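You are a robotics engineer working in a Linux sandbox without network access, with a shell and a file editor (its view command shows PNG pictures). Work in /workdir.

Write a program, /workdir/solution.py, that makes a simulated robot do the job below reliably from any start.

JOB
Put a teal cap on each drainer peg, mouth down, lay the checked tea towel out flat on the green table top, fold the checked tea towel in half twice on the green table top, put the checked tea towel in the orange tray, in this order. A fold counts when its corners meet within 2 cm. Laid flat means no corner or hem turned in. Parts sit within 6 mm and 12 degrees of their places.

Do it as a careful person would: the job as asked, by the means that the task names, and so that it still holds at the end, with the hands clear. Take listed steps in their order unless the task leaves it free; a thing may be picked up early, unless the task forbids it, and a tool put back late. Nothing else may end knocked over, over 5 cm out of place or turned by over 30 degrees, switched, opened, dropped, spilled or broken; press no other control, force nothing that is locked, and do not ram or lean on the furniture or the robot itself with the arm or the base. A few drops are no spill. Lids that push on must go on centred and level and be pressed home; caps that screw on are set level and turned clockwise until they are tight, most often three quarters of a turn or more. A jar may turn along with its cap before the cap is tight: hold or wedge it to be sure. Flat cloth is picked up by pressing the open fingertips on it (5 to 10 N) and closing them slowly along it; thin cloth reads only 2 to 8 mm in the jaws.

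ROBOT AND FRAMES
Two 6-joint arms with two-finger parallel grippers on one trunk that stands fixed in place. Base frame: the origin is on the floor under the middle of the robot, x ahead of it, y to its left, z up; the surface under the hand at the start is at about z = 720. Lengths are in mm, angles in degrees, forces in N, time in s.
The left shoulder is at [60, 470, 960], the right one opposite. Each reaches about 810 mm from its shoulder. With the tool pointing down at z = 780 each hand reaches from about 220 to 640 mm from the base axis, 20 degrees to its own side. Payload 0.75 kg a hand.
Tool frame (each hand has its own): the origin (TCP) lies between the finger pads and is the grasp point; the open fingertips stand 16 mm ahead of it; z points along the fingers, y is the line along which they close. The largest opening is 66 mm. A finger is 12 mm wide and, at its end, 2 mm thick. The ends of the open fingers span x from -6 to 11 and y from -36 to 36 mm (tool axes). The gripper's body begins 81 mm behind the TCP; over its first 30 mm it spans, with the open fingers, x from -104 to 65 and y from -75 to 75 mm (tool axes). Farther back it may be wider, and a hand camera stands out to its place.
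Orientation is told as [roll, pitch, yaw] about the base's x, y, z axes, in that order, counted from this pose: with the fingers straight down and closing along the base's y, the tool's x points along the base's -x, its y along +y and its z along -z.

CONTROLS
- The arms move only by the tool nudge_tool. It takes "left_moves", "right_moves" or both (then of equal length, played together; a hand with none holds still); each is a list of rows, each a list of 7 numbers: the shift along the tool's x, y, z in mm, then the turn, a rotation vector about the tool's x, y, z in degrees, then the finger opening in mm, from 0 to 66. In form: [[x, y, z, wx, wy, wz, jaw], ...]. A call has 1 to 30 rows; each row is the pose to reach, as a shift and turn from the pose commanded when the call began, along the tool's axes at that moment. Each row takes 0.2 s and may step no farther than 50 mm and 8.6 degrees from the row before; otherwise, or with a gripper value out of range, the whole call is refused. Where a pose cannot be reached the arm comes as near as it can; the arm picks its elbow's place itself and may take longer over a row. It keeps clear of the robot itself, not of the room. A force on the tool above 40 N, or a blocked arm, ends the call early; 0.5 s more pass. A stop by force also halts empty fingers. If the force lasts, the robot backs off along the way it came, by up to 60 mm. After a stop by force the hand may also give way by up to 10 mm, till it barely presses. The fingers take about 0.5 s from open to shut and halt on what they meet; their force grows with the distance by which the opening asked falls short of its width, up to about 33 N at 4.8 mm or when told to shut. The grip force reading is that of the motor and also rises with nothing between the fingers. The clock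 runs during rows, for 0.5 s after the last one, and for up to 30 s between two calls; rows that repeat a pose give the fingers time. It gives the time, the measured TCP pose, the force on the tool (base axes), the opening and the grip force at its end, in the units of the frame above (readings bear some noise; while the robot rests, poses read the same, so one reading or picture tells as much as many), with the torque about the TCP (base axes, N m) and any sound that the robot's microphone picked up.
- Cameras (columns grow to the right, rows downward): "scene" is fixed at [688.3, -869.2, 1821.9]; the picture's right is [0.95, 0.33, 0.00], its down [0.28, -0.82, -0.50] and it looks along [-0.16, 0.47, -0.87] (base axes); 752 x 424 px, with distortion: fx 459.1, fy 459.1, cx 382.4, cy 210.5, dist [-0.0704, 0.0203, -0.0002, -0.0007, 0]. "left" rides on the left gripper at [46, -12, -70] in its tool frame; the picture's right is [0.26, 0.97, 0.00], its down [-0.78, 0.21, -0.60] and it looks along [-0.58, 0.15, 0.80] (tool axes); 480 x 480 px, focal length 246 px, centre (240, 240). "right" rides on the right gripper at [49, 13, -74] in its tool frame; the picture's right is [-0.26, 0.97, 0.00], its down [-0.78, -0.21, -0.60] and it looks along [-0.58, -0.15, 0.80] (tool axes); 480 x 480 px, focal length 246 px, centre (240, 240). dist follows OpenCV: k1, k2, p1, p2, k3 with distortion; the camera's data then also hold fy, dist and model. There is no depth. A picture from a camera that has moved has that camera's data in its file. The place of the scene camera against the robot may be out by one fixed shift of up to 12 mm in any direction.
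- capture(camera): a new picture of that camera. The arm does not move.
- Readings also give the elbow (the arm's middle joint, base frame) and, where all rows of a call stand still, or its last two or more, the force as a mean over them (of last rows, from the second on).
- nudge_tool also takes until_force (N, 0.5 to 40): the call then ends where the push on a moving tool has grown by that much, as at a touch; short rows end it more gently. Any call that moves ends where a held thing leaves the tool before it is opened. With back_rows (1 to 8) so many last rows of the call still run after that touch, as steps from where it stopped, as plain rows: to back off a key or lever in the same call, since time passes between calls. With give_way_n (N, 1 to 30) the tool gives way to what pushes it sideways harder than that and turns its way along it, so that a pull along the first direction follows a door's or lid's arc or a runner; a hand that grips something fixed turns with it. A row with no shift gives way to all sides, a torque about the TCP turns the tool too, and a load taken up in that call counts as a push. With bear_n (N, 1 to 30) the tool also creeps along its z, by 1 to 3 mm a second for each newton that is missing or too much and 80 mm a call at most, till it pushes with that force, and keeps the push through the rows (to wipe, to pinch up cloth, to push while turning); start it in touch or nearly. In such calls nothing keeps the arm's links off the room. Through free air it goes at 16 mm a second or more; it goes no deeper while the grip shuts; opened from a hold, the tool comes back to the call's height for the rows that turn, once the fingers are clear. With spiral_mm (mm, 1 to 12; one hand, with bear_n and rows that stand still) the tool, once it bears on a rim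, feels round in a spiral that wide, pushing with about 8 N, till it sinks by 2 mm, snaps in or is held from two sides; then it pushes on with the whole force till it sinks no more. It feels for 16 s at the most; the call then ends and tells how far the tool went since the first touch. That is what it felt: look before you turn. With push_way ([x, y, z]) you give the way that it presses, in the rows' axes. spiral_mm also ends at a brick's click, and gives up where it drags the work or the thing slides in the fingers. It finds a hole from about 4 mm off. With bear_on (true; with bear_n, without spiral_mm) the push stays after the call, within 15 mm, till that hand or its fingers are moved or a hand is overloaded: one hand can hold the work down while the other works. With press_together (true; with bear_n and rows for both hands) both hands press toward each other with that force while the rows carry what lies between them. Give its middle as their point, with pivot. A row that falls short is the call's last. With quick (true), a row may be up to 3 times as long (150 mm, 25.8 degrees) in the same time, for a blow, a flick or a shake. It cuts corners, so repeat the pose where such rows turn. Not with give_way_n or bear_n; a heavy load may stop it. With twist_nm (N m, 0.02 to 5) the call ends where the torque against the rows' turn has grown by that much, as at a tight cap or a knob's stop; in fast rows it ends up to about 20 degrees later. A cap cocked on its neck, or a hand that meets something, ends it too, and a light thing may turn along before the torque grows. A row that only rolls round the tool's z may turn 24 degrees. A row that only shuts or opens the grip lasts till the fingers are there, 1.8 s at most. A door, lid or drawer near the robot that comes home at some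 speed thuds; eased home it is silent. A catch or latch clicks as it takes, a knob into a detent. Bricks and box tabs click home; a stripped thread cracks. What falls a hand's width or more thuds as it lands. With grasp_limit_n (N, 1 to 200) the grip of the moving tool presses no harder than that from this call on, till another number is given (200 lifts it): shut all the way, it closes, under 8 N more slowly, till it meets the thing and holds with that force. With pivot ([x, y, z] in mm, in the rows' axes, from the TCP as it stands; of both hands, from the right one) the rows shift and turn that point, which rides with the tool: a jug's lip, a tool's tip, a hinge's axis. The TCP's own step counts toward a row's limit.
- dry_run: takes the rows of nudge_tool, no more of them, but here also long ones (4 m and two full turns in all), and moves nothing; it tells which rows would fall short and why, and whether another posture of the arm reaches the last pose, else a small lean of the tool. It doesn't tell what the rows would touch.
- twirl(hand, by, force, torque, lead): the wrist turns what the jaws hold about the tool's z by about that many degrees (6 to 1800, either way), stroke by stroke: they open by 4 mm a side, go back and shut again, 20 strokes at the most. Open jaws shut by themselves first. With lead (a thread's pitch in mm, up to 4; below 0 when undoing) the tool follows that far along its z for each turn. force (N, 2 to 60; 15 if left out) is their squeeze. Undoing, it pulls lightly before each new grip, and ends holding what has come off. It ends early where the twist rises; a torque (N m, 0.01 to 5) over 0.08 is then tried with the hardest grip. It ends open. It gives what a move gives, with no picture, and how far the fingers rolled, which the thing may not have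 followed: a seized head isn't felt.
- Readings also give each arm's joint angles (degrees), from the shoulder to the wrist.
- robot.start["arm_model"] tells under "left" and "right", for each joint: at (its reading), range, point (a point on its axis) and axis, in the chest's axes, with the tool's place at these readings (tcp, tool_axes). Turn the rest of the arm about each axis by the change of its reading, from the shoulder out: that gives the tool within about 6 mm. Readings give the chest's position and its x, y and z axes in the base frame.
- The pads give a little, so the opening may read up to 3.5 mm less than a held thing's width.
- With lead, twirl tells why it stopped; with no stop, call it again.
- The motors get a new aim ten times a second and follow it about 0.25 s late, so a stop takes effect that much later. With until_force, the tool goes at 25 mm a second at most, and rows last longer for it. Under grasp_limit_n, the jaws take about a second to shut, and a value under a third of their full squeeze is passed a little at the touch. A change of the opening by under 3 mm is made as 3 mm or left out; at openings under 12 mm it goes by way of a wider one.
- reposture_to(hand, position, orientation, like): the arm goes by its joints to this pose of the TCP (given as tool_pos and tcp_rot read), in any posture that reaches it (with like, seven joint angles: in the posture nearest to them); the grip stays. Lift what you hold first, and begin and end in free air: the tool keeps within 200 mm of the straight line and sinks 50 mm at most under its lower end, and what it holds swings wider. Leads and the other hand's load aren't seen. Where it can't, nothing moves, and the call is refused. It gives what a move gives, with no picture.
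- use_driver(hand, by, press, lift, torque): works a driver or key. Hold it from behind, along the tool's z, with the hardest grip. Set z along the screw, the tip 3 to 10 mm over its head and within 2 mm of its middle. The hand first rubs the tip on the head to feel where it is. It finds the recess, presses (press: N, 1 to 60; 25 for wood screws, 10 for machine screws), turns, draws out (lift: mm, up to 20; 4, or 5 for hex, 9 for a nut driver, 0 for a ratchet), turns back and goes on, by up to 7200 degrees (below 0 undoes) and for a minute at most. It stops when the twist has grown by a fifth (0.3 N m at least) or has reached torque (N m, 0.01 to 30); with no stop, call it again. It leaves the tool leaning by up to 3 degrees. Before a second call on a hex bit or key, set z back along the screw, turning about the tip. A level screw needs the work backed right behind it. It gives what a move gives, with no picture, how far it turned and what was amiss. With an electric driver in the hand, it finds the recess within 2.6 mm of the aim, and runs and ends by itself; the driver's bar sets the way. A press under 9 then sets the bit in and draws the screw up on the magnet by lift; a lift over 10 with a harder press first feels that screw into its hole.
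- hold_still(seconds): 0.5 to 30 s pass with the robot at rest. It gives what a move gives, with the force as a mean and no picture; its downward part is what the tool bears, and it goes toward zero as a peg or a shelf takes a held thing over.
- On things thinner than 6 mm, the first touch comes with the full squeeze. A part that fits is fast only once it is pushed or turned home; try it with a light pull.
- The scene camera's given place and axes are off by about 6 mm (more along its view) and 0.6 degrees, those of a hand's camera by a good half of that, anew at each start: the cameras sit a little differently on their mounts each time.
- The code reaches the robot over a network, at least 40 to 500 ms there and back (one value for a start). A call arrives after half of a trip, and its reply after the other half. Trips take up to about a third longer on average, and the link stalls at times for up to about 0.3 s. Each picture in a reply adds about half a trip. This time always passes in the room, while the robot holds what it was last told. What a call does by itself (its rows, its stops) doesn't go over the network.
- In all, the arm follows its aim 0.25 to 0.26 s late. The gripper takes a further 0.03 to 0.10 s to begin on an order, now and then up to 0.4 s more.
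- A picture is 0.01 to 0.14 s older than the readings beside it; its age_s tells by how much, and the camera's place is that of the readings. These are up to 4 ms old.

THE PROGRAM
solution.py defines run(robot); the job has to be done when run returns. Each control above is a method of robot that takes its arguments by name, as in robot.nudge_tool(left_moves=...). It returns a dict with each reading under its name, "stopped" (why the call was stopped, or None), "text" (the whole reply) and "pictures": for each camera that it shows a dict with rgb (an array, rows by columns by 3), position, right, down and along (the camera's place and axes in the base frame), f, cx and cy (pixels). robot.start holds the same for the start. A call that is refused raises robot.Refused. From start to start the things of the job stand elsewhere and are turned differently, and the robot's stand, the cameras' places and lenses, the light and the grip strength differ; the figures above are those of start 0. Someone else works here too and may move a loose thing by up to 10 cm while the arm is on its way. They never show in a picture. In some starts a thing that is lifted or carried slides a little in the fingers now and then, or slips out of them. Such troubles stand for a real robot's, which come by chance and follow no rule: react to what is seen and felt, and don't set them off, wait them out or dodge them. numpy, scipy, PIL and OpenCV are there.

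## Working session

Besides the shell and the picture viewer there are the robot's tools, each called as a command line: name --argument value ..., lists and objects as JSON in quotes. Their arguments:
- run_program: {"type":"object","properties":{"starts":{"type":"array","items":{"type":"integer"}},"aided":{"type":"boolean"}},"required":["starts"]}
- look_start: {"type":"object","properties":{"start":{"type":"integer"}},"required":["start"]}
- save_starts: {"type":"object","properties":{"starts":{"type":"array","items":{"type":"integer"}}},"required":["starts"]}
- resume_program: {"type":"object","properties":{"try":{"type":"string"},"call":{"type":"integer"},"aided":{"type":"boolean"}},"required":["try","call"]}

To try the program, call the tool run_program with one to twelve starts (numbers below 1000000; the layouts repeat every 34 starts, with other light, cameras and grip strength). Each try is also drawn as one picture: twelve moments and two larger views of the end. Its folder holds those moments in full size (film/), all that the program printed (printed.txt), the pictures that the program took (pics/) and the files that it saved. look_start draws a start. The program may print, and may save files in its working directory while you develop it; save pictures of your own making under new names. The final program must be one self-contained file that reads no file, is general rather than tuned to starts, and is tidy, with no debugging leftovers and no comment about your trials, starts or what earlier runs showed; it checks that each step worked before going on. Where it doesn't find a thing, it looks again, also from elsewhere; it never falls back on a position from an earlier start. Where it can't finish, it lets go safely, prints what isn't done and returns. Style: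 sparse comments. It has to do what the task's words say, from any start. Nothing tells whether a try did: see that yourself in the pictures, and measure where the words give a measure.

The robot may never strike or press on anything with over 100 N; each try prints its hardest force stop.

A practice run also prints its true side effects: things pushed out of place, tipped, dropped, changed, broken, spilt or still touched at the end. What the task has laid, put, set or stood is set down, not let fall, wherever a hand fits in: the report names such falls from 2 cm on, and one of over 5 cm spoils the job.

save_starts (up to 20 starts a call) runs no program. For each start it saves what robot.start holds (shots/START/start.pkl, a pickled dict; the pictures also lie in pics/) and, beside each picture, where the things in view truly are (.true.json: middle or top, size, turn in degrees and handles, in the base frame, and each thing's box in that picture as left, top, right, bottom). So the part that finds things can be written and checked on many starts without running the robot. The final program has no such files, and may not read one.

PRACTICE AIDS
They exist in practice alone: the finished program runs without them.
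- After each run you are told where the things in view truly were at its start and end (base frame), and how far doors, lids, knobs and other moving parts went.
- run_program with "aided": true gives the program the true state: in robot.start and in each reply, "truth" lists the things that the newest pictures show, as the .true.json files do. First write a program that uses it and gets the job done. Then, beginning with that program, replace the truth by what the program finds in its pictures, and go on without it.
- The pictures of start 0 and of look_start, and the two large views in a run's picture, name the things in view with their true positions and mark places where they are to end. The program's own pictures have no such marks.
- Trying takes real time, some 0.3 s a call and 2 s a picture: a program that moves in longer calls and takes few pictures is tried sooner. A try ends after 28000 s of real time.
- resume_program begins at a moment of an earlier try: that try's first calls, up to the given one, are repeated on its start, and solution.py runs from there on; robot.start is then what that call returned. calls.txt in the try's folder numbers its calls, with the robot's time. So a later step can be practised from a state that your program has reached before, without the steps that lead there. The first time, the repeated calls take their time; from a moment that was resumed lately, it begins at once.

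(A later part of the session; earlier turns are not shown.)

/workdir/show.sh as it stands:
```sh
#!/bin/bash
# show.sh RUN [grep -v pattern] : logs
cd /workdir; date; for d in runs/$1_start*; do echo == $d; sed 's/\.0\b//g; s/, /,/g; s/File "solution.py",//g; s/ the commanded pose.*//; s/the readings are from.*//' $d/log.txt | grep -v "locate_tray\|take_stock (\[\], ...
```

run_program --starts '[1,2,3,4,5,6,7,8,9,10,11,15]' --aided true

```text
start 1: the program ran to its end; ended at 360 s after 192 calls; force stops 0; side effects: none; picture: runs/040_start1/film.png
truly, at the start (base frame, mm): teal bottle cap middle [285.0, -468.0, 734.0], turned -90.0 degrees; teal bottle cap middle [275.0, -409.0, 734.0], turned -40.0 degrees; teal bottle cap middle [285.0, -350.0, 734.0], turned 10.0 degrees; teal bottle cap middle [275.0, -291.0, 734.0], turned 60.0 degrees; teal bottle cap middle [285.0, -232.0, 734.0], turned 110.0 degrees; checked tea towel middle [418.0, 239.0, 720.0], its own corners [[165.0, 168.0, 673.0], [573.0, 13.0, 722.0], [690.0, 307.0, 721.0], [254.0, 462.0, 721.0]], 100% lying open; orange tray top [563.0, -350.0, 724.0], turned 0.0 degrees; cap drainer middle [370.0, -350.0, 746.0], turned 0.0 degrees; draining board middle [328.0, -350.0, 724.0], turned 0.0 degrees; orange tray middle [563.0, -350.0, 735.0], turned 0.0 degrees; folded yellow t-shirt middle [421.0, -638.0, 751.0], turned -89.0 degrees; folded yellow t-shirt middle [419.0, -635.0, 730.0], turned -91.0 degrees
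truly, at the end (base frame, mm): teal bottle cap middle [285.0, -468.0, 734.0], turned -90.0 degrees; teal bottle cap middle [275.0, -409.0, 734.0], turned -40.0 degrees; teal bottle cap middle [285.0, -350.0, 734.0], turned 10.0 degrees; teal bottle cap middle [275.0, -291.0, 734.0], turned 60.0 degrees; teal bottle cap middle [285.0, -232.0, 734.0], turned 110.0 degrees; checked tea towel middle [557.0, -375.0, 728.0], its own corners [[484.0, -254.0, 727.0], [482.0, -267.0, 728.0], [481.0, -275.0, 731.0], [484.0, -266.0, 725.0]], 27% lying open; green table top top [498.0, -150.0, 720.0], turned -90.0 degrees; orange tray top [563.0, -350.0, 724.0], turned 0.0 degrees; cap drainer middle [370.0, -350.0, 746.0], turned 0.0 degrees; draining board middle [328.0, -350.0, 724.0], turned 0.0 degrees; folded yellow t-shirt middle [421.0, -638.0, 751.0], turned -89.0 degrees; folded yellow t-shirt middle [419.0, -635.0, 730.0], turned -91.0 degrees; orange tray middle [563.0, -350.0, 735.0], turned 0.0 degrees

start 2: the program ran to its end; ended at 289 s after 181 calls; force stops 0; side effects: none; picture: runs/040_start2/film.png
truly, at the start (base frame, mm): teal bottle cap middle [285.0, -468.0, 734.0], turned -90.0 degrees; teal bottle cap middle [275.0, -409.0, 734.0], turned -40.0 degrees; teal bottle cap middle [285.0, -350.0, 734.0], turned 10.0 degrees; teal bottle cap middle [275.0, -291.0, 734.0], turned 60.0 degrees; teal bottle cap middle [285.0, -232.0, 734.0], turned 110.0 degrees; checked tea towel middle [403.0, 267.0, 720.0], its own corners [[173.0, 186.0, 658.0], [566.0, 47.0, 722.0], [672.0, 346.0, 721.0], [231.0, 474.0, 698.0]], 100% lying open; green table top top [498.0, -150.0, 720.0], turned -90.0 degrees; orange tray top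 [563.0, -350.0, 724.0], turned 0.0 degrees; cap drainer middle [370.0, -350.0, 746.0], turned 0.0 degrees; draining board middle [328.0, -350.0, 724.0], turned 0.0 degrees; orange tray middle [563.0, -350.0, 735.0], turned 0.0 degrees; folded yellow t-shirt middle [421.0, -638.0, 751.0], turned -89.0 degrees; folded yellow t-shirt middle [419.0, -635.0, 730.0], turned -91.0 degrees
truly, at the end (base frame, mm): teal bottle cap middle [285.0, -468.0, 734.0], turned -90.0 degrees; teal bottle cap middle [275.0, -409.0, 734.0], turned -40.0 degrees; teal bottle cap middle [285.0, -350.0, 734.0], turned 10.0 degrees; teal bottle cap middle [275.0, -291.0, 734.0], turned 60.0 degrees; teal bottle cap middle [285.0, -232.0, 734.0], turned 110.0 degrees; checked tea towel middle [555.0, -369.0, 728.0], its own corners [[477.0, -253.0, 727.0], [474.0, -266.0, 728.0], [470.0, -268.0, 729.0], [477.0, -261.0, 725.0]], 26% lying open; green table top top [498.0, -150.0, 720.0], turned -90.0 degrees; orange tray top [563.0, -350.0, 724.0], turned 0.0 degrees; cap drainer middle [370.0, -350.0, 746.0], turned 0.0 degrees; draining board middle [328.0, -350.0, 724.0], turned 0.0 degrees; folded yellow t-shirt middle [421.0, -638.0, 751.0], turned -89.0 degrees; folded yellow t-shirt middle [419.0, -635.0, 730.0], turned -91.0 degrees; orange tray middle [563.0, -350.0, 735.0], turned 0.0 degrees

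start 3: the program ran to its end; ended at 274 s after 151 calls; force stops 0; side effects: tea towel is still touched; picture: runs/040_start3/film.png
truly, at the start (base frame, mm): teal bottle cap middle [285.0, -468.0, 734.0], turned -90.0 degrees; teal bottle cap middle [275.0, -409.0, 734.0], turned -40.0 degrees; teal bottle cap middle [285.0, -350.0, 734.0], turned 10.0 degrees; teal bottle cap middle [275.0, -291.0, 734.0], turned 60.0 degrees; teal bottle cap middle [285.0, -232.0, 734.0], turned 110.0 degrees; checked tea towel middle [449.0, 200.0, 721.0], its own corners [[204.0, 46.0, 721.0], [667.0, 34.0, 722.0], [687.0, 349.0, 721.0], [224.0, 362.0, 721.0]], 100% lying open; green table top top [498.0, -150.0, 720.0], turned -90.0 degrees; orange tray top [563.0, -350.0, 724.0], turned 0.0 degrees; cap drainer middle [370.0, -350.0, 746.0], turned 0.0 degrees; draining board middle [328.0, -350.0, 724.0], turned 0.0 degrees; orange tray middle [563.0, -350.0, 735.0], turned 0.0 degrees; folded yellow t-shirt middle [421.0, -638.0, 751.0], turned -89.0 degrees; folded yellow t-shirt middle [419.0, -635.0, 730.0], turned -91.0 degrees
truly, at the end (base frame, mm): teal bottle cap middle [285.0, -468.0, 734.0], turned -90.0 degrees; teal bottle cap middle [275.0, -409.0, 734.0], turned -40.0 degrees; teal bottle cap middle [285.0, -350.0, 734.0], turned 10.0 degrees; teal bottle cap middle [275.0, -291.0, 734.0], turned 60.0 degrees; teal bottle cap middle [285.0, -232.0, 734.0], turned 110.0 degrees; checked tea towel middle [527.0, 7.0, 726.0], its own corners [[770.0, 27.0, 721.0], [334.0, 91.0, 726.0], [337.0, 124.0, 721.0], [756.0, 30.0, 721.0]], 49% lying open; green table top top [498.0, -150.0, 720.0], turned -90.0 degrees; orange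 tray top [563.0, -350.0, 724.0], turned 0.0 degrees; cap drainer middle [370.0, -350.0, 746.0], turned 0.0 degrees; draining board middle [328.0, -350.0, 724.0], turned 0.0 degrees; orange tray middle [563.0, -350.0, 735.0], turned 0.0 degrees

start 4: the program ran to its end; ended at 385 s after 201 calls; force stops 0; side effects: none; picture: runs/040_start4/film.png
truly, at the start (base frame, mm): teal bottle cap middle [285.0, -468.0, 734.0], turned -90.0 degrees; teal bottle cap middle [275.0, -409.0, 734.0], turned -40.0 degrees; teal bottle cap middle [285.0, -350.0, 734.0], turned 10.0 degrees; teal bottle cap middle [275.0, -291.0, 734.0], turned 60.0 degrees; teal bottle cap middle [285.0, -232.0, 734.0], turned 110.0 degrees; checked tea towel middle [380.0, 229.0, 718.0], its own corners [[182.0, 112.0, 643.0], [569.0, 32.0, 722.0], [635.0, 342.0, 721.0], [182.0, 421.0, 712.0]], 97% lying open; green table top top [498.0, -150.0, 720.0], turned -90.0 degrees; orange tray top [563.0, -350.0, 724.0], turned 0.0 degrees; cap drainer middle [370.0, -350.0, 746.0], turned 0.0 degrees; draining board middle [328.0, -350.0, 724.0], turned 0.0 degrees; orange tray middle [563.0, -350.0, 735.0], turned 0.0 degrees; folded yellow t-shirt middle [421.0, -638.0, 751.0], turned -89.0 degrees; folded yellow t-shirt middle [419.0, -635.0, 730.0], turned -91.0 degrees
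truly, at the end (base frame, mm): teal bottle cap middle [285.0, -468.0, 734.0], turned -90.0 degrees; teal bottle cap middle [275.0, -409.0, 734.0], turned -40.0 degrees; teal bottle cap middle [285.0, -350.0, 734.0], turned 10.0 degrees; teal bottle cap middle [275.0, -291.0, 734.0], turned 60.0 degrees; teal bottle cap middle [285.0, -232.0, 734.0], turned 110.0 degrees; checked tea towel middle [567.0, -361.0, 729.0], its own corners [[508.0, -232.0, 725.0], [499.0, -250.0, 728.0], [488.0, -263.0, 739.0], [505.0, -247.0, 725.0]], 28% lying open; green table top top [498.0, -150.0, 720.0], turned -90.0 degrees; orange tray top [563.0, -350.0, 724.0], turned 0.0 degrees; cap drainer middle [370.0, -350.0, 746.0], turned 0.0 degrees; draining board middle [328.0, -350.0, 724.0], turned 0.0 degrees; folded yellow t-shirt middle [421.0, -638.0, 751.0], turned -89.0 degrees; folded yellow t-shirt middle [419.0, -635.0, 730.0], turned -91.0 degrees; orange tray middle [563.0, -350.0, 735.0], turned 0.0 degrees

start 5: the program ran to its end; ended at 388 s after 186 calls; force stops 0; side effects: none; picture: runs/040_start5/film.png
truly, at the start (base frame, mm): teal bottle cap middle [335.0, -518.0, 734.0], turned -90.0 degrees; teal bottle cap middle [325.0, -459.0, 734.0], turned -40.0 degrees; teal bottle cap middle [335.0, -400.0, 734.0], turned 10.0 degrees; teal bottle cap middle [325.0, -341.0, 734.0], turned 60.0 degrees; teal bottle cap middle [335.0, -282.0, 734.0], turned 110.0 degrees; checked tea towel middle [502.0, 169.0, 721.0], its own corners [[249.0, 29.0, 721.0], [710.0, -9.0, 722.0], [748.0, 305.0, 721.0], [286.0, 343.0, 721.0]], 100% lying open; green table top top [548.0, -200.0, 720.0], turned -90.0 degrees; orange tray top [613.0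, -400.0, 724.0], turned 0.0 degrees; cap drainer middle [420.0, -400.0, 746.0], turned 0.0 degrees; draining board middle [378.0, -400.0, 724.0], turned 0.0 degrees; folded yellow t-shirt middle [471.0, -688.0, 751.0], turned -89.0 degrees; folded yellow t-shirt middle [469.0, -685.0, 730.0], turned -91.0 degrees; orange tray middle [613.0, -400.0, 735.0], turned 0.0 degrees
truly, at the end (base frame, mm): teal bottle cap middle [335.0, -518.0, 734.0], turned -90.0 degrees; teal bottle cap middle [325.0, -459.0, 734.0], turned -40.0 degrees; teal bottle cap middle [335.0, -400.0, 734.0], turned 10.0 degrees; teal bottle cap middle [325.0, -341.0, 734.0], turned 60.0 degrees; teal bottle cap middle [335.0, -282.0, 734.0], turned 110.0 degrees; checked tea towel middle [601.0, -418.0, 728.0], its own corners [[522.0, -302.0, 727.0], [527.0, -309.0, 728.0], [524.0, -324.0, 746.0], [524.0, -311.0, 725.0]], 26% lying open; green table top top [548.0, -200.0, 720.0], turned -90.0 degrees; orange tray top [613.0, -400.0, 724.0], turned 0.0 degrees; draining board middle [378.0, -400.0, 724.0], turned 0.0 degrees; cap drainer middle [420.0, -400.0, 746.0], turned 0.0 degrees; orange tray middle [613.0, -400.0, 735.0], turned 0.0 degrees; folded yellow t-shirt middle [471.0, -688.0, 751.0], turned -89.0 degrees; folded yellow t-shirt middle [469.0, -685.0, 730.0], turned -91.0 degrees; door lever middle [189.0, 722.0, 1021.0], turned to -0.0 degrees (shut 0.0, open 40.0)
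truly, parts that move: door lever turns from 0 (shut) to 40 (open) degrees: -0 at the start, -0 to -0 on the way, -0 at the end

start 6: the program ran to its end; ended at 370 s after 212 calls; force stops 0; side effects: none; picture: runs/040_start6/film.png
truly, at the start (base frame, mm): teal bottle cap middle [335.0, -518.0, 734.0], turned -90.0 degrees; teal bottle cap middle [325.0, -459.0, 734.0], turned -40.0 degrees; teal bottle cap middle [335.0, -400.0, 734.0], turned 10.0 degrees; teal bottle cap middle [325.0, -341.0, 734.0], turned 60.0 degrees; teal bottle cap middle [335.0, -282.0, 734.0], turned 110.0 degrees; checked tea towel middle [449.0, 215.0, 719.0], its own corners [[224.0, 144.0, 651.0], [604.0, -11.0, 722.0], [721.0, 284.0, 721.0], [285.0, 425.0, 694.0]], 100% lying open; orange tray top [613.0, -400.0, 724.0], turned 0.0 degrees; cap drainer middle [420.0, -400.0, 746.0], turned 0.0 degrees; draining board middle [378.0, -400.0, 724.0], turned 0.0 degrees; folded yellow t-shirt middle [471.0, -688.0, 751.0], turned -89.0 degrees; folded yellow t-shirt middle [469.0, -685.0, 730.0], turned -91.0 degrees; orange tray middle [613.0, -400.0, 735.0], turned 0.0 degrees
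truly, at the end (base frame, mm): teal bottle cap middle [335.0, -518.0, 734.0], turned -90.0 degrees; teal bottle cap middle [325.0, -459.0, 734.0], turned -40.0 degrees; teal bottle cap middle [335.0, -400.0, 734.0], turned 10.0 degrees; teal bottle cap middle [325.0, -341.0, 734.0], turned 60.0 degrees; teal bottle cap middle [335.0, -282.0, 734.0], turned 110.0 degrees; checked tea towel middle [616.0, -414.0, 728.0], its own corners [[555.0, -286.0, 725.0], [553.0, -298.0, 728.0], [535.0, -316.0, 728.0], [552.0, -301.0, 725.0]], 27% lying open; green table top top [548.0, -200.0, 720.0], turned -90.0 degrees; orange tray top [613.0, -400.0, 724.0], turned 0.0 degrees; draining board middle [378.0, -400.0, 724.0], turned 0.0 degrees; cap drainer middle [420.0, -400.0, 746.0], turned 0.0 degrees; orange tray middle [613.0, -400.0, 735.0], turned 0.0 degrees; folded yellow t-shirt middle [471.0, -688.0, 751.0], turned -89.0 degrees; folded yellow t-shirt middle [469.0, -685.0, 730.0], turned -91.0 degrees

start 7: the program ran to its end; ended at 342 s after 190 calls; force stops 0; side effects: none; picture: runs/040_start7/film.png
truly, at the start (base frame, mm): teal bottle cap middle [285.0, -468.0, 734.0], turned -90.0 degrees; teal bottle cap middle [275.0, -409.0, 734.0], turned -40.0 degrees; teal bottle cap middle [285.0, -350.0, 734.0], turned 10.0 degrees; teal bottle cap middle [275.0, -291.0, 734.0], turned 60.0 degrees; teal bottle cap middle [285.0, -232.0, 734.0], turned 110.0 degrees; checked tea towel middle [381.0, 223.0, 718.0], its own corners [[182.0, 94.0, 650.0], [579.0, 36.0, 722.0], [630.0, 348.0, 721.0], [179.0, 406.0, 704.0]], 98% lying open; green table top top [498.0, -150.0, 720.0], turned -90.0 degrees; orange tray top [563.0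, -350.0, 724.0], turned 0.0 degrees; cap drainer middle [370.0, -350.0, 746.0], turned 0.0 degrees; draining board middle [328.0, -350.0, 724.0], turned 0.0 degrees; folded yellow t-shirt middle [421.0, -638.0, 751.0], turned -89.0 degrees; orange tray middle [563.0, -350.0, 735.0], turned 0.0 degrees; folded yellow t-shirt middle [419.0, -635.0, 730.0], turned -91.0 degrees
truly, at the end (base frame, mm): teal bottle cap middle [285.0, -468.0, 734.0], turned -90.0 degrees; teal bottle cap middle [275.0, -409.0, 734.0], turned -40.0 degrees; teal bottle cap middle [285.0, -350.0, 734.0], turned 10.0 degrees; teal bottle cap middle [275.0, -291.0, 734.0], turned 60.0 degrees; teal bottle cap middle [285.0, -232.0, 734.0], turned 110.0 degrees; checked tea towel middle [554.0, -370.0, 728.0], its own corners [[480.0, -251.0, 726.0], [471.0, -268.0, 728.0], [469.0, -274.0, 730.0], [479.0, -262.0, 725.0]], 27% lying open; green table top top [498.0, -150.0, 720.0], turned -90.0 degrees; orange tray top [563.0, -350.0, 724.0], turned 0.0 degrees; cap drainer middle [370.0, -350.0, 746.0], turned 0.0 degrees; draining board middle [328.0, -350.0, 724.0], turned 0.0 degrees; folded yellow t-shirt middle [421.0, -638.0, 751.0], turned -89.0 degrees; folded yellow t-shirt middle [419.0, -635.0, 730.0], turned -91.0 degrees; orange tray middle [563.0, -350.0, 735.0], turned 0.0 degrees

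start 8: the program ran to its end; ended at 330 s after 171 calls; force stops 0; side effects: none; picture: runs/040_start8/film.png
truly, at the start (base frame, mm): teal bottle cap middle [285.0, -468.0, 734.0], turned -90.0 degrees; teal bottle cap middle [275.0, -409.0, 734.0], turned -40.0 degrees; teal bottle cap middle [285.0, -350.0, 734.0], turned 10.0 degrees; teal bottle cap middle [275.0, -291.0, 734.0], turned 60.0 degrees; teal bottle cap middle [285.0, -232.0, 734.0], turned 110.0 degrees; checked tea towel middle [459.0, 216.0, 721.0], its own corners [[205.0, 77.0, 721.0], [666.0, 37.0, 722.0], [705.0, 351.0, 721.0], [244.0, 391.0, 721.0]], 100% lying open; green table top top [498.0, -150.0, 720.0], turned -90.0 degrees; orange tray top [563.0, -350.0, 724.0], turned 0.0 degrees; cap drainer middle [370.0, -350.0, 746.0], turned 0.0 degrees; draining board middle [328.0, -350.0, 724.0], turned 0.0 degrees; orange tray middle [563.0, -350.0, 735.0], turned 0.0 degrees; folded yellow t-shirt middle [421.0, -638.0, 751.0], turned -89.0 degrees; folded yellow t-shirt middle [419.0, -635.0, 730.0], turned -91.0 degrees
truly, at the end (base frame, mm): teal bottle cap middle [285.0, -468.0, 734.0], turned -90.0 degrees; teal bottle cap middle [275.0, -409.0, 734.0], turned -40.0 degrees; teal bottle cap middle [285.0, -350.0, 734.0], turned 10.0 degrees; teal bottle cap middle [275.0, -291.0, 734.0], turned 60.0 degrees; teal bottle cap middle [285.0, -232.0, 734.0], turned 110.0 degrees; checked tea towel middle [555.0, -370.0, 728.0], its own corners [[472.0, -258.0, 727.0], [485.0, -264.0, 728.0], [468.0, -267.0, 729.0], [473.0, -263.0, 725.0]], 27% lying open; green table top top [498.0, -150.0, 720.0], turned -90.0 degrees; orange tray top [563.0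, -350.0, 724.0], turned 0.0 degrees; cap drainer middle [370.0, -350.0, 746.0], turned 0.0 degrees; draining board middle [328.0, -350.0, 724.0], turned 0.0 degrees; folded yellow t-shirt middle [421.0, -638.0, 751.0], turned -89.0 degrees; folded yellow t-shirt middle [419.0, -635.0, 730.0], turned -91.0 degrees; orange tray middle [563.0, -350.0, 735.0], turned 0.0 degrees

start 9: the program ran to its end; ended at 187 s after 114 calls; force stops 0; side effects: tea towel is still touched; picture: runs/040_start9/film.png
truly, at the start (base frame, mm): teal bottle cap middle [285.0, -468.0, 734.0], turned -90.0 degrees; teal bottle cap middle [275.0, -409.0, 734.0], turned -40.0 degrees; teal bottle cap middle [285.0, -350.0, 734.0], turned 10.0 degrees; teal bottle cap middle [275.0, -291.0, 734.0], turned 60.0 degrees; teal bottle cap middle [285.0, -232.0, 734.0], turned 110.0 degrees; checked tea towel middle [445.0, 199.0, 721.0], its own corners [[191.0, 60.0, 721.0], [652.0, 20.0, 722.0], [691.0, 334.0, 721.0], [230.0, 374.0, 721.0]], 100% lying open; green table top top [498.0, -150.0, 720.0], turned -90.0 degrees; orange tray top [563.0, -350.0, 724.0], turned 0.0 degrees; cap drainer middle [370.0, -350.0, 746.0], turned 0.0 degrees; draining board middle [328.0, -350.0, 724.0], turned 0.0 degrees; orange tray middle [563.0, -350.0, 735.0], turned 0.0 degrees; folded yellow t-shirt middle [421.0, -638.0, 751.0], turned -89.0 degrees; folded yellow t-shirt middle [419.0, -635.0, 730.0], turned -91.0 degrees
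truly, at the end (base frame, mm): teal bottle cap middle [285.0, -468.0, 734.0], turned -90.0 degrees; teal bottle cap middle [275.0, -409.0, 734.0], turned -40.0 degrees; teal bottle cap middle [285.0, -350.0, 734.0], turned 10.0 degrees; teal bottle cap middle [275.0, -291.0, 734.0], turned 60.0 degrees; teal bottle cap middle [285.0, -232.0, 734.0], turned 110.0 degrees; checked tea towel middle [515.0, 21.0, 728.0], its own corners [[764.0, 13.0, 721.0], [329.0, 146.0, 776.0], [321.0, 166.0, 721.0], [752.0, 18.0, 721.0]], 51% lying open; green table top top [498.0, -150.0, 720.0], turned -90.0 degrees; orange tray top [563.0, -350.0, 724.0], turned 0.0 degrees; draining board middle [328.0, -350.0, 724.0], turned 0.0 degrees; cap drainer middle [370.0, -350.0, 746.0], turned 0.0 degrees; orange tray middle [563.0, -350.0, 735.0], turned 0.0 degrees

start 10: the program ran to its end; ended at 283 s after 180 calls; force stops 0; side effects: none; picture: runs/040_start10/film.png
truly, at the start (base frame, mm): teal bottle cap middle [335.0, -518.0, 734.0], turned -90.0 degrees; teal bottle cap middle [325.0, -459.0, 734.0], turned -40.0 degrees; teal bottle cap middle [335.0, -400.0, 734.0], turned 10.0 degrees; teal bottle cap middle [325.0, -341.0, 734.0], turned 60.0 degrees; teal bottle cap middle [335.0, -282.0, 734.0], turned 110.0 degrees; checked tea towel middle [441.0, 204.0, 719.0], its own corners [[227.0, 19.0, 700.0], [678.0, 68.0, 722.0], [656.0, 384.0, 721.0], [234.0, 333.0, 673.0]], 100% lying open; green table top top [548.0, -200.0, 720.0], turned -90.0 degrees; orange tray top [613.0, -400.0, 724.0], turned 0.0 degrees; cap drainer middle [420.0, -400.0, 746.0], turned 0.0 degrees; draining board middle [378.0, -400.0, 724.0], turned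 0.0 degrees; folded yellow t-shirt middle [471.0, -688.0, 751.0], turned -89.0 degrees; orange tray middle [613.0, -400.0, 735.0], turned 0.0 degrees; folded yellow t-shirt middle [469.0, -685.0, 730.0], turned -91.0 degrees
truly, at the end (base frame, mm): teal bottle cap middle [335.0, -518.0, 734.0], turned -90.0 degrees; teal bottle cap middle [325.0, -459.0, 734.0], turned -40.0 degrees; teal bottle cap middle [335.0, -400.0, 734.0], turned 10.0 degrees; teal bottle cap middle [325.0, -341.0, 734.0], turned 60.0 degrees; teal bottle cap middle [335.0, -282.0, 734.0], turned 110.0 degrees; checked tea towel middle [602.0, -420.0, 728.0], its own corners [[526.0, -302.0, 727.0], [522.0, -315.0, 728.0], [518.0, -322.0, 730.0], [527.0, -315.0, 725.0]], 27% lying open; orange tray top [613.0, -400.0, 724.0], turned 0.0 degrees; draining board middle [378.0, -400.0, 724.0], turned 0.0 degrees; cap drainer middle [420.0, -400.0, 746.0], turned 0.0 degrees; orange tray middle [613.0, -400.0, 735.0], turned 0.0 degrees; folded yellow t-shirt middle [471.0, -688.0, 751.0], turned -89.0 degrees; folded yellow t-shirt middle [469.0, -685.0, 730.0], turned -91.0 degrees

start 11: the program ran to its end; ended at 228 s after 114 calls; force stops 0; side effects: tea towel is still touched; picture: runs/040_start11/film.png
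truly, at the start (base frame, mm): teal bottle cap middle [335.0, -518.0, 734.0], turned -90.0 degrees; teal bottle cap middle [325.0, -459.0, 734.0], turned -40.0 degrees; teal bottle cap middle [335.0, -400.0, 734.0], turned 10.0 degrees; teal bottle cap middle [325.0, -341.0, 734.0], turned 60.0 degrees; teal bottle cap middle [335.0, -282.0, 734.0], turned 110.0 degrees; checked tea towel middle [497.0, 168.0, 721.0], its own corners [[245.0, 26.0, 721.0], [706.0, -8.0, 722.0], [741.0, 306.0, 721.0], [280.0, 340.0, 721.0]], 100% lying open; green table top top [548.0, -200.0, 720.0], turned -90.0 degrees; orange tray top [613.0, -400.0, 724.0], turned 0.0 degrees; draining board middle [378.0, -400.0, 724.0], turned 0.0 degrees; cap drainer middle [420.0, -400.0, 746.0], turned 0.0 degrees; folded yellow t-shirt middle [471.0, -688.0, 751.0], turned -89.0 degrees
truly, at the end (base frame, mm): teal bottle cap middle [335.0, -518.0, 734.0], turned -90.0 degrees; teal bottle cap middle [325.0, -459.0, 734.0], turned -40.0 degrees; teal bottle cap middle [335.0, -400.0, 734.0], turned 10.0 degrees; teal bottle cap middle [325.0, -341.0, 734.0], turned 60.0 degrees; teal bottle cap middle [335.0, -282.0, 734.0], turned 110.0 degrees; checked tea towel middle [521.0, 30.0, 727.0], its own corners [[769.0, 11.0, 721.0], [340.0, 163.0, 780.0], [341.0, 190.0, 721.0], [758.0, 15.0, 721.0]], 52% lying open; green table top top [548.0, -200.0, 720.0], turned -90.0 degrees; orange tray top [613.0, -400.0, 724.0], turned 0.0 degrees; draining board middle [378.0, -400.0, 724.0], turned 0.0 degrees; cap drainer middle [420.0, -400.0, 746.0], turned 0.0 degrees

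start 15: the program ran to its end; ended at 229 s after 122 calls; force stops 0; side effects: tea towel is still touched; picture: runs/040_start15/film.png
truly, at the start (base frame, mm): teal bottle cap middle [285.0, -468.0, 734.0], turned -90.0 degrees; teal bottle cap middle [275.0, -409.0, 734.0], turned -40.0 degrees; teal bottle cap middle [285.0, -350.0, 734.0], turned 10.0 degrees; teal bottle cap middle [275.0, -291.0, 734.0], turned 60.0 degrees; teal bottle cap middle [285.0, -232.0, 734.0], turned 110.0 degrees; checked tea towel middle [468.0, 193.0, 721.0], its own corners [[240.0, 15.0, 721.0], [701.0, 50.0, 722.0], [689.0, 366.0, 721.0], [228.0, 331.0, 721.0]], 100% lying open; green table top top [498.0, -150.0, 720.0], turned -90.0 degrees; orange tray top [563.0, -350.0, 724.0], turned 0.0 degrees; cap drainer middle [370.0, -350.0, 746.0], turned 0.0 degrees; draining board middle [328.0, -350.0, 724.0], turned 0.0 degrees; folded yellow t-shirt middle [421.0, -638.0, 751.0], turned -89.0 degrees; folded yellow t-shirt middle [419.0, -635.0, 730.0], turned -91.0 degrees; orange tray middle [563.0, -350.0, 735.0], turned 0.0 degrees
truly, at the end (base frame, mm): teal bottle cap middle [285.0, -468.0, 734.0], turned -90.0 degrees; teal bottle cap middle [275.0, -409.0, 734.0], turned -40.0 degrees; teal bottle cap middle [285.0, -350.0, 734.0], turned 10.0 degrees; teal bottle cap middle [275.0, -291.0, 734.0], turned 60.0 degrees; teal bottle cap middle [285.0, -232.0, 734.0], turned 110.0 degrees; checked tea towel middle [507.0, 14.0, 726.0], its own corners [[756.0, 16.0, 721.0], [309.0, 130.0, 724.0], [301.0, 145.0, 721.0], [745.0, 20.0, 721.0]], 51% lying open; green table top top [498.0, -150.0, 720.0], turned -90.0 degrees; orange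 tray top [563.0, -350.0, 724.0], turned 0.0 degrees; draining board middle [328.0, -350.0, 724.0], turned 0.0 degrees; cap drainer middle [370.0, -350.0, 746.0], turned 0.0 degrees; orange tray middle [563.0, -350.0, 735.0], turned 0.0 degrees
```

```bash
cd /workdir && ./show.sh 040 "hover\|floor\|clamp\|pinch\|  f \|inspect flat\|lead"
```

```text
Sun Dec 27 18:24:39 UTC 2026
== runs/040_start1
VARIANT {}
73 inspect strip [467,122,2] 89 top 15 gaps [-14,-2] [-14,0] len 461
86 inspect strip [552,92,2] 159 top 16 gaps [-14,-2] [-15,-1] len 460
  TRY [334,174] near [1,3] bend [5,-154] [15,1] z [1 3]
    crease [30,-5] 2.2
    alpha 42 from [285,99]
    raised [[-10,-12],[4,-10]] z [1 4] tip [1,-98] 66
    traced [[25,-13],[10,-13]] z [23 27] tip [29,-42] 66
    one [[34,-15],[18,-13]] z [28 35] tip [29,-27] 3.1
    span 118
    lifted [[31,-18],[16,-15]] z [58 65] tip [26,-30] 3.1
    far [nan nan] err [nan nan] guess err [-13,-2] end [nan nan]
    pre [[-26,-18],[-21,-10],[-15,-4],[0,0]] [44 47  1  1] turn -1 fine [-2,3] was [0,0]
    down [[-28,-17],[-24,-8],[-15,-4],[0,0]] [26 29  1  1] [[0,0,-1,2,3.1],[1,0,1,4,2.2]]
    LAID [[-15,-9],[-11,-1],[-15,-4],[0,0]] [7 4 1 1] [[-2,2,-6,-5,14.9],[-3,-2,-9,-6,15.2]]
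157 inspect at [548,92,3] [[11,0,-2],[0,2,1],[-6,-4,4],[-4,2,-2]] open 0.27 top 23 max 18
170 inspect at [464,182,3] [[0,10,-2],[-3,0,1],[3,-6,3],[-1,-4,-2]] open 0.27 top 22 max 17
END 359.6 at [483,-266,8] [[1,12,-1],[-1,-2,0],[-2,-10,3],[1,0,-3]] open 0.27 top 22 max 22
== runs/040_start10
   !! 49 row 8 (right hand): the held thing left the tool;
VARIANT {'theta': -12,'d': 26,'d0': 19}
60 inspect strip [469,74,2] 89 top 15 gaps [-13,0] [-12,-1] len 462
73 inspect strip [544,92,2] 164 top 15 gaps [-12,0] [-10,-1] len 461
  TRY [320,156] near [-1,2] bend [4,-153] [10,1] z [1 3]
    crease [30,-4] 2.2
    alpha 35 from [277,78]
    raised [[-5,-6],[5,-8]] z [1 3] tip [-4,-99] 65.8
    traced [[29,-7],[13,-11]] z [25 25] tip [29,-42] 65.8
    one [[31,-10],[14,-12]] z [27 29] tip [27,-26] 2.4
    span 115
    lifted [[29,-12],[13,-15]] z [60 63] tip [24,-30] 2.4
    far [nan nan] err [nan nan] guess err [-9,-13] end [nan nan]
    pre [[-21,-11],[-12,-9],[-15,-4],[0,0]] [45 43  1  1] turn -2 fine [-2,0] was [0,0]
    down [[-24,-14],[-14,-11],[-15,-4],[0,-1]] [26 25  1  1] [[0,0,-2,-3,2.5],[0,0,0,3,2.1]]
    LAID [[-14,0],[-9,-2],[-15,-4],[1,-1]] [6 4 1 1] [[-2,2,-8,-5,15.1],[-3,-1,-9,-6,15]]
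146 inspect at [540,105,3] [[10,-2,-2],[0,0,1],[-4,3,3],[-6,0,-2]] open 0.27 top 34 max 16
159 inspect at [525,138,3] [[6,8,-2],[0,0,1],[-6,-2,3],[1,-8,-2]] open 0.24 top 53 max 17
END 283.4 at [523,-314,8] [[3,12,0],[-1,-2,0],[-5,-8,2],[4,-2,-2]] open 0.27 top 21 max 22
== runs/040_start11
VARIANT {'g': 24,'land': 6}
58 inspect strip [480,72,2] 90 top 16 gaps [-11,0] [-13,0] len 461
71 inspect strip [556,95,2] 158 top 16 gaps [-12,0] [-12,2] len 456
  TRY [336,180] near [2,3] bend [6,-158] [12,-1] z [1 3]
    crease [30,-2] 2.2
    alpha 43 from [285,102]
    raised [[-6,3],[1,-14]] z [1 3] tip [1,-101] 65.9
    traced [[37,13],[7,-14]] z [ 3 17] tip [24,-43] 65.9
    one [[23,13],[8,-17]] z [ 1 28] tip [25,-28] 1.8
    span 119
    lifted [[-2,8],[7,-17]] z [ 1 60] tip [23,-30] 1.8
TROUBLE stop
== runs/040_start15
VARIANT {'theta': -12,'tilt': 22,'land': 14}
57 inspect strip [468,121,2] 89 top 17 gaps [-12,3] [-13,-1] len 462
70 inspect strip [537,79,2] 163 top 18 gaps [-13,2] [-13,-1] len 459
  TRY [317,150] near [0,3] bend [12,-158] [13,1] z [1 3]
    crease [30,-2] 2.4
    alpha 35 from [275,66]
    raised [[-6,-12],[6,-23]] z [1 4] tip [10,-99] 65.9
    traced [[3,-2],[36,-13]] z [1 2] tip [28,-41] 65.9
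    one [[-6,-6],[6,-17]] z [1 4] tip [27,-21] 0
    span 121
    lifted [[-9,-8],[3,-20]] z [1 4] tip [25,-23] 0
TROUBLE stop
== runs/040_start2
VARIANT {'theta': -12}
74 inspect strip [470,124,2] 89 top 16 gaps [-14,0] [-15,-1] len 462
87 inspect strip [544,93,2] 164 top 17 gaps [-15,0] [-15,-1] len 459
  TRY [318,157] near [4,3] bend [4,-156] [15,1] z [1 3]
    crease [30,-5] 2
    alpha 34 from [275,76]
    raised [[-12,-7],[1,-7]] z [1 3] tip [-1,-101] 66
    traced [[8,-8],[8,-11]] z [22 23] tip [28,-41] 66
    one [[9,-8],[12,-12]] z [28 32] tip [28,-24] 2.4
    span 122
    lifted [[7,-9],[11,-11]] z [63 65] tip [27,-25] 2.4
    far [nan nan] err [nan nan] guess err [-9,-5] end [nan nan]
    pre [[-9,-10],[-21,-8],[-14,-2],[0,0]] [49 47  1  1] turn -2 fine [1,1] was [0,0]
    down [[-7,-10],[-19,-8],[-14,-2],[0,0]] [30 28  1  1] [[0,0,0,3,2.4],[2,5,4,3,2]]
    LAID [[-7,1],[-13,0],[-14,-2],[0,0]] [4 4 1 1] [[0,1,-4,4,14.8],[-3,-1,-8,-6,15.2]]
146 inspect at [551,98,2] [[8,-2,-2],[-4,2,2],[2,1,2],[-6,0,-2]] open 0.27 top 26 max 14
159 inspect at [460,186,3] [[3,8,-1],[-3,-4,1],[-2,2,2],[1,-6,-2]] open 0.27 top 26 max 14
END 289.4 at [474,-262,7] [[2,9,0],[0,-4,1],[-4,-6,2],[2,1,-2]] open 0.26 top 31 max 17
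== runs/040_start3
VARIANT {'theta': -7}
58 inspect strip [477,122,2] 88 top 16 gaps [-12,2] [-14,1] len 461
71 inspect strip [533,58,2] 162 top 29 gaps [-15,2] [-13,-1] len 459
84 inspect strip [540,56,2] 165 top 33 gaps [-16,3] [-15,-1] len 457
97 inspect strip [543,65,2] 169 top 32 gaps [-17,3] [-14,0] len 459
  TRY [314,114] near [1,1] bend [19,-157] [14,0] z [1 3]
    crease [30,0] 2.2
    alpha 28 from [286,26]
    raised [[-7,-14],[10,-25]] z [1 3] tip [6,-105] 65.9
    traced [[51,29],[48,-4]] z [ 1 12] tip [34,-29] 65.9
    one [[39,26],[37,-7]] z [1 6] tip [28,-23] 0
    span 115
    lifted [[22,18],[25,-15]] z [1 6] tip [27,-26] 0
TROUBLE stop
== runs/040_start4
   !! 70 row 8 (right hand): the held thing left the tool;
VARIANT {'h': 48,'c': 54}
81 inspect strip [468,129,2] 91 top 15 gaps [-13,-1] [-14,-1] len 462
94 inspect strip [542,93,2] 161 top 16 gaps [-14,1] [-14,0] len 458
  TRY [325,169] near [2,2] bend [2,-153] [14,0] z [1 3]
    crease [30,-4] 2
    alpha 39 from [276,89]
    raised [[-9,-2],[3,-3]] z [1 3] tip [-2,-101] 66
    traced [[42,-9],[19,-10]] z [20 41] tip [28,-43] 66
    one [[40,-11],[21,-6]] z [27 37] tip [30,-26] 3.5
    span 117
    lifted [[39,-11],[20,-5]] z [57 66] tip [28,-27] 3.5
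    far [nan nan] err [nan nan] guess err [-13,1] end [nan nan]
    pre [[-42,-15],[-32,-4],[-13,-2],[0,0]] [45 49  1  1] turn -2 fine [0,-3] was [0,0]
    down [[-43,-19],[-32,-7],[-13,-2],[0,0]] [28 33  1  1] [[-1,-2,1,4,3.6],[-1,1,0,2,2]]
    LAID [[-6,8],[-19,11],[-13,3],[0,5]] [14  3  1  1] [[2,7,-9,0,15.1],[-1,-3,-10,-4,14.9]]
167 inspect at [550,97,5] [[8,-5,-4],[-8,7,-2],[4,0,9],[-4,-2,-4]] open 0.27 top 26 max 20
180 inspect at [465,182,5] [[5,8,-3],[-7,-7,-2],[-2,2,9],[3,-4,-4]] open 0.26 top 31 max 19
END 385 at [500,-248,9] [[8,16,-4],[-1,-2,-1],[-12,-15,10],[5,1,-4]] open 0.28 top 34 max 39
== runs/040_start5
   !! 54 row 8 (left hand): the held thing left the tool;
VARIANT {'h': 62,'c': 62}
65 inspect strip [472,72,2] 89 top 15 gaps [-13,0] [-12,-1] len 463
78 inspect strip [557,88,2] 160 top 15 gaps [-13,0] [-12,0] len 462
  TRY [333,172] near [-3,1] bend [5,-159] [12,0] z [1 3]
    crease [30,-3] 2.2
    alpha 41 from [284,95]
    raised [[-11,-22],[2,-23]] z [1 3] tip [1,-98] 66
    traced [[43,-13],[15,-16]] z [16 29] tip [29,-42] 66
    one [[42,-18],[12,-17]] z [24 31] tip [29,-28] 3.3
    span 119
    lifted [[39,-20],[10,-19]] z [54 61] tip [27,-30] 3.3
    far [nan nan] err [nan nan] guess err [-10,-2] end [nan nan]
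    pre [[-35,-21],[-13,-11],[-13,-3],[0,0]] [40 41  1  1] turn -1 fine [-3,-1] was [0,1]
    down [[-36,-24],[-13,-15],[-14,-3],[-2,-1]] [21 22  1  1] [[-1,0,-2,-4,3.4],[0,-1,0,3,2.1]]
    LAID [[-11,-10],[-5,-9],[-13,-3],[-1,0]] [22  3  1  1] [[-2,3,-4,-6,14.7],[-5,0,-9,-5,14.6]]
152 inspect at [550,86,7] [[8,2,-6],[1,-4,-4],[-5,-2,15],[-4,4,-6]] open 0.26 top 30 max 25
165 inspect at [532,134,7] [[0,6,-6],[4,0,-3],[2,-2,14],[-6,-4,-6]] open 0.22 top 51 max 22
END 387.3 at [524,-312,12] [[-2,10,-4],[3,2,-4],[0,-12,14],[0,0,-6]] open 0.26 top 26 max 29
== runs/040_start6
45 smooth (3,39)
59 smooth (1,39)
VARIANT {'c': 51}
85 inspect strip [476,76,2] 90 top 17 gaps [-12,1] [-12,-2] len 461
98 inspect strip [551,86,2] 158 top 16 gaps [-13,1] [-12,-2] len 458
  TRY [331,173] near [0,1] bend [4,-151] [12,2] z [1 3]
    crease [30,-5] 2.3
    alpha 42 from [278,94]
    raised [[-8,-6],[4,-3]] z [1 3] tip [-1,-102] 65.5
    traced [[-5,-9],[7,-11]] z [14 20] tip [28,-40] 65.5
    one [[-2,-7],[12,-11]] z [22 31] tip [30,-24] 2.7
    span 116
    lifted [[-3,-8],[10,-12]] z [53 62] tip [28,-25] 2.7
    far [557,96] err [-1,-4] guess err [-5,-17] end [nan nan]
    pre [[6,-16],[-16,-10],[-13,-1],[0,0]] [43 44  1  1] turn -1 fine [-3,-2] was [-1,-4]
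    down [[5,-15],[-18,-10],[-13,-1],[0,0]] [25 25  1  1] [[-1,0,0,5,2.3],[1,0,1,4,2]]
    LAID [[0,0],[-10,-1],[-13,-1],[0,0]] [4 4 1 1] [[-2,1,-6,-5,14.8],[-1,-1,-8,-7,15.2]]
171 inspect at [556,100,2] [[6,-2,-2],[-4,1,2],[6,-2,2],[-6,2,-2]] open 0.27 top 30 max 13
184 inspect at [529,134,2] [[4,4,-2],[-3,-4,2],[2,6,2],[-4,-7,-2]] open 0.23 top 35 max 15
END 369.9 at [549,-300,6] [[6,14,-2],[4,2,2],[-14,-16,2],[3,-1,-2]] open 0.27 top 35 max 36
== runs/040_start7
VARIANT {'c': 65}
70 inspect strip [474,122,2] 88 top 15 gaps [-13,-1] [-15,-2] len 461
83 inspect strip [552,87,2] 159 top 16 gaps [-14,0] [-15,-3] len 459
  TRY [327,172] near [-3,1] bend [7,-150] [15,3] z [1 3]
    crease [30,-5] 2.1
    alpha 42 from [283,107]
    raised [[-4,-3],[10,-3]] z [1 3] tip [1,-86] 66
    traced [[31,-5],[18,-8]] z [23 27] tip [29,-40] 66
    one [[37,-8],[23,-8]] z [29 33] tip [28,-24] 2.7
    span 114
    lifted [[35,-11],[20,-10]] z [60 65] tip [27,-27] 2.7
    far [nan nan] err [nan nan] guess err [-19,-10] end [nan nan]
    pre [[-28,-12],[-23,-6],[-13,-3],[0,0]] [44 46  1  1] turn 0 fine [-5,2] was [0,0]
    down [[-31,-12],[-26,-6],[-15,-4],[-2,-1]] [25 28  1  1] [[-1,0,-2,-2,3.3],[3,3,5,3,2.1]]
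    LAID [[-14,-2],[-14,3],[-14,-3],[0,0]] [7 4 1 1] [[1,1,-1,-4,15],[-2,-2,-9,-5,15]]
155 inspect at [555,95,3] [[10,-3,-2],[-2,5,1],[-4,0,4],[-4,-1,-2]] open 0.27 top 32 max 16
168 inspect at [465,180,3] [[4,10,-2],[-5,-2,1],[-1,-5,3],[1,-4,-2]] open 0.26 top 30 max 17
END 341.8 at [475,-264,7] [[5,13,-1],[-4,-4,1],[-6,-10,3],[4,2,-2]] open 0.27 top 22 max 26
== runs/040_start8
VARIANT {'tilt': 25}
58 inspect strip [470,123,2] 88 top 16 gaps [-12,3] [-15,0] len 460
71 inspect strip [551,84,2] 157 top 16 gaps [-13,2] [-14,1] len 456
  TRY [337,179] near [-4,-1] bend [1,-155] [14,-1] z [1 3]
    crease [30,-4] 2.6
    alpha 43 from [284,104]
    raised [[-7,-5],[7,-17]] z [1 3] tip [3,-93] 65.8
    traced [[-2,-8],[8,-19]] z [19 16] tip [28,-41] 65.8
    one [[2,-7],[13,-17]] z [27 23] tip [29,-23] 2.3
    span 119
    lifted [[-1,-7],[10,-17]] z [59 56] tip [27,-24] 2.3
    far [nan nan] err [nan nan] guess err [-12,-11] end [nan nan]
    pre [[8,-10],[-7,-15],[-12,1],[0,0]] [44 35  1  1] turn -3 fine [-9,4] was [0,0]
    down [[3,-6],[-13,-13],[-12,1],[-1,0]] [27 18  1  1] [[0,-1,-1,6,2.3],[0,2,1,3,2.3]]
    LAID [[2,0],[-10,-12],[-13,2],[-2,1]] [2 4 1 1] [[-1,2,-7,2,14.5],[-2,-2,-9,-6,14.8]]
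137 inspect at [554,93,2] [[5,2,-1],[-8,-7,2],[8,-1,0],[-5,7,-1]] open 0.27 top 29 max 17
150 inspect at [472,189,2] [[-2,5,-2],[9,-6,2],[-2,8,2],[-5,-6,-2]] open 0.26 top 29 max 18
END 330.1 at [474,-263,7] [[-2,5,0],[10,-1,1],[-6,-4,2],[-2,0,-2]] open 0.27 top 34 max 17
== runs/040_start9
VARIANT {'tilt': 3}
59 inspect strip [473,124,2] 89 top 16 gaps [-13,2] [-14,-1] len 462
72 inspect strip [548,86,2] 161 top 17 gaps [-14,3] [-13,-1] len 461
  TRY [325,166] near [-1,1] bend [7,-155] [13,1] z [1 3]
    crease [30,-4] 8.5
    alpha 39 from [279,87]
    raised [[-4,1],[7,-11]] z [1 3] tip [-4,-102] 66
    traced [[48,5],[11,-17]] z [ 4 15] tip [28,-40] 66
    one [[8,3],[14,-16]] z [ 6 24] tip [30,-22] 1.6
    span 121
    lifted [[-2,2],[12,-14]] z [ 1 56] tip [28,-23] 1.6
TROUBLE stop
```

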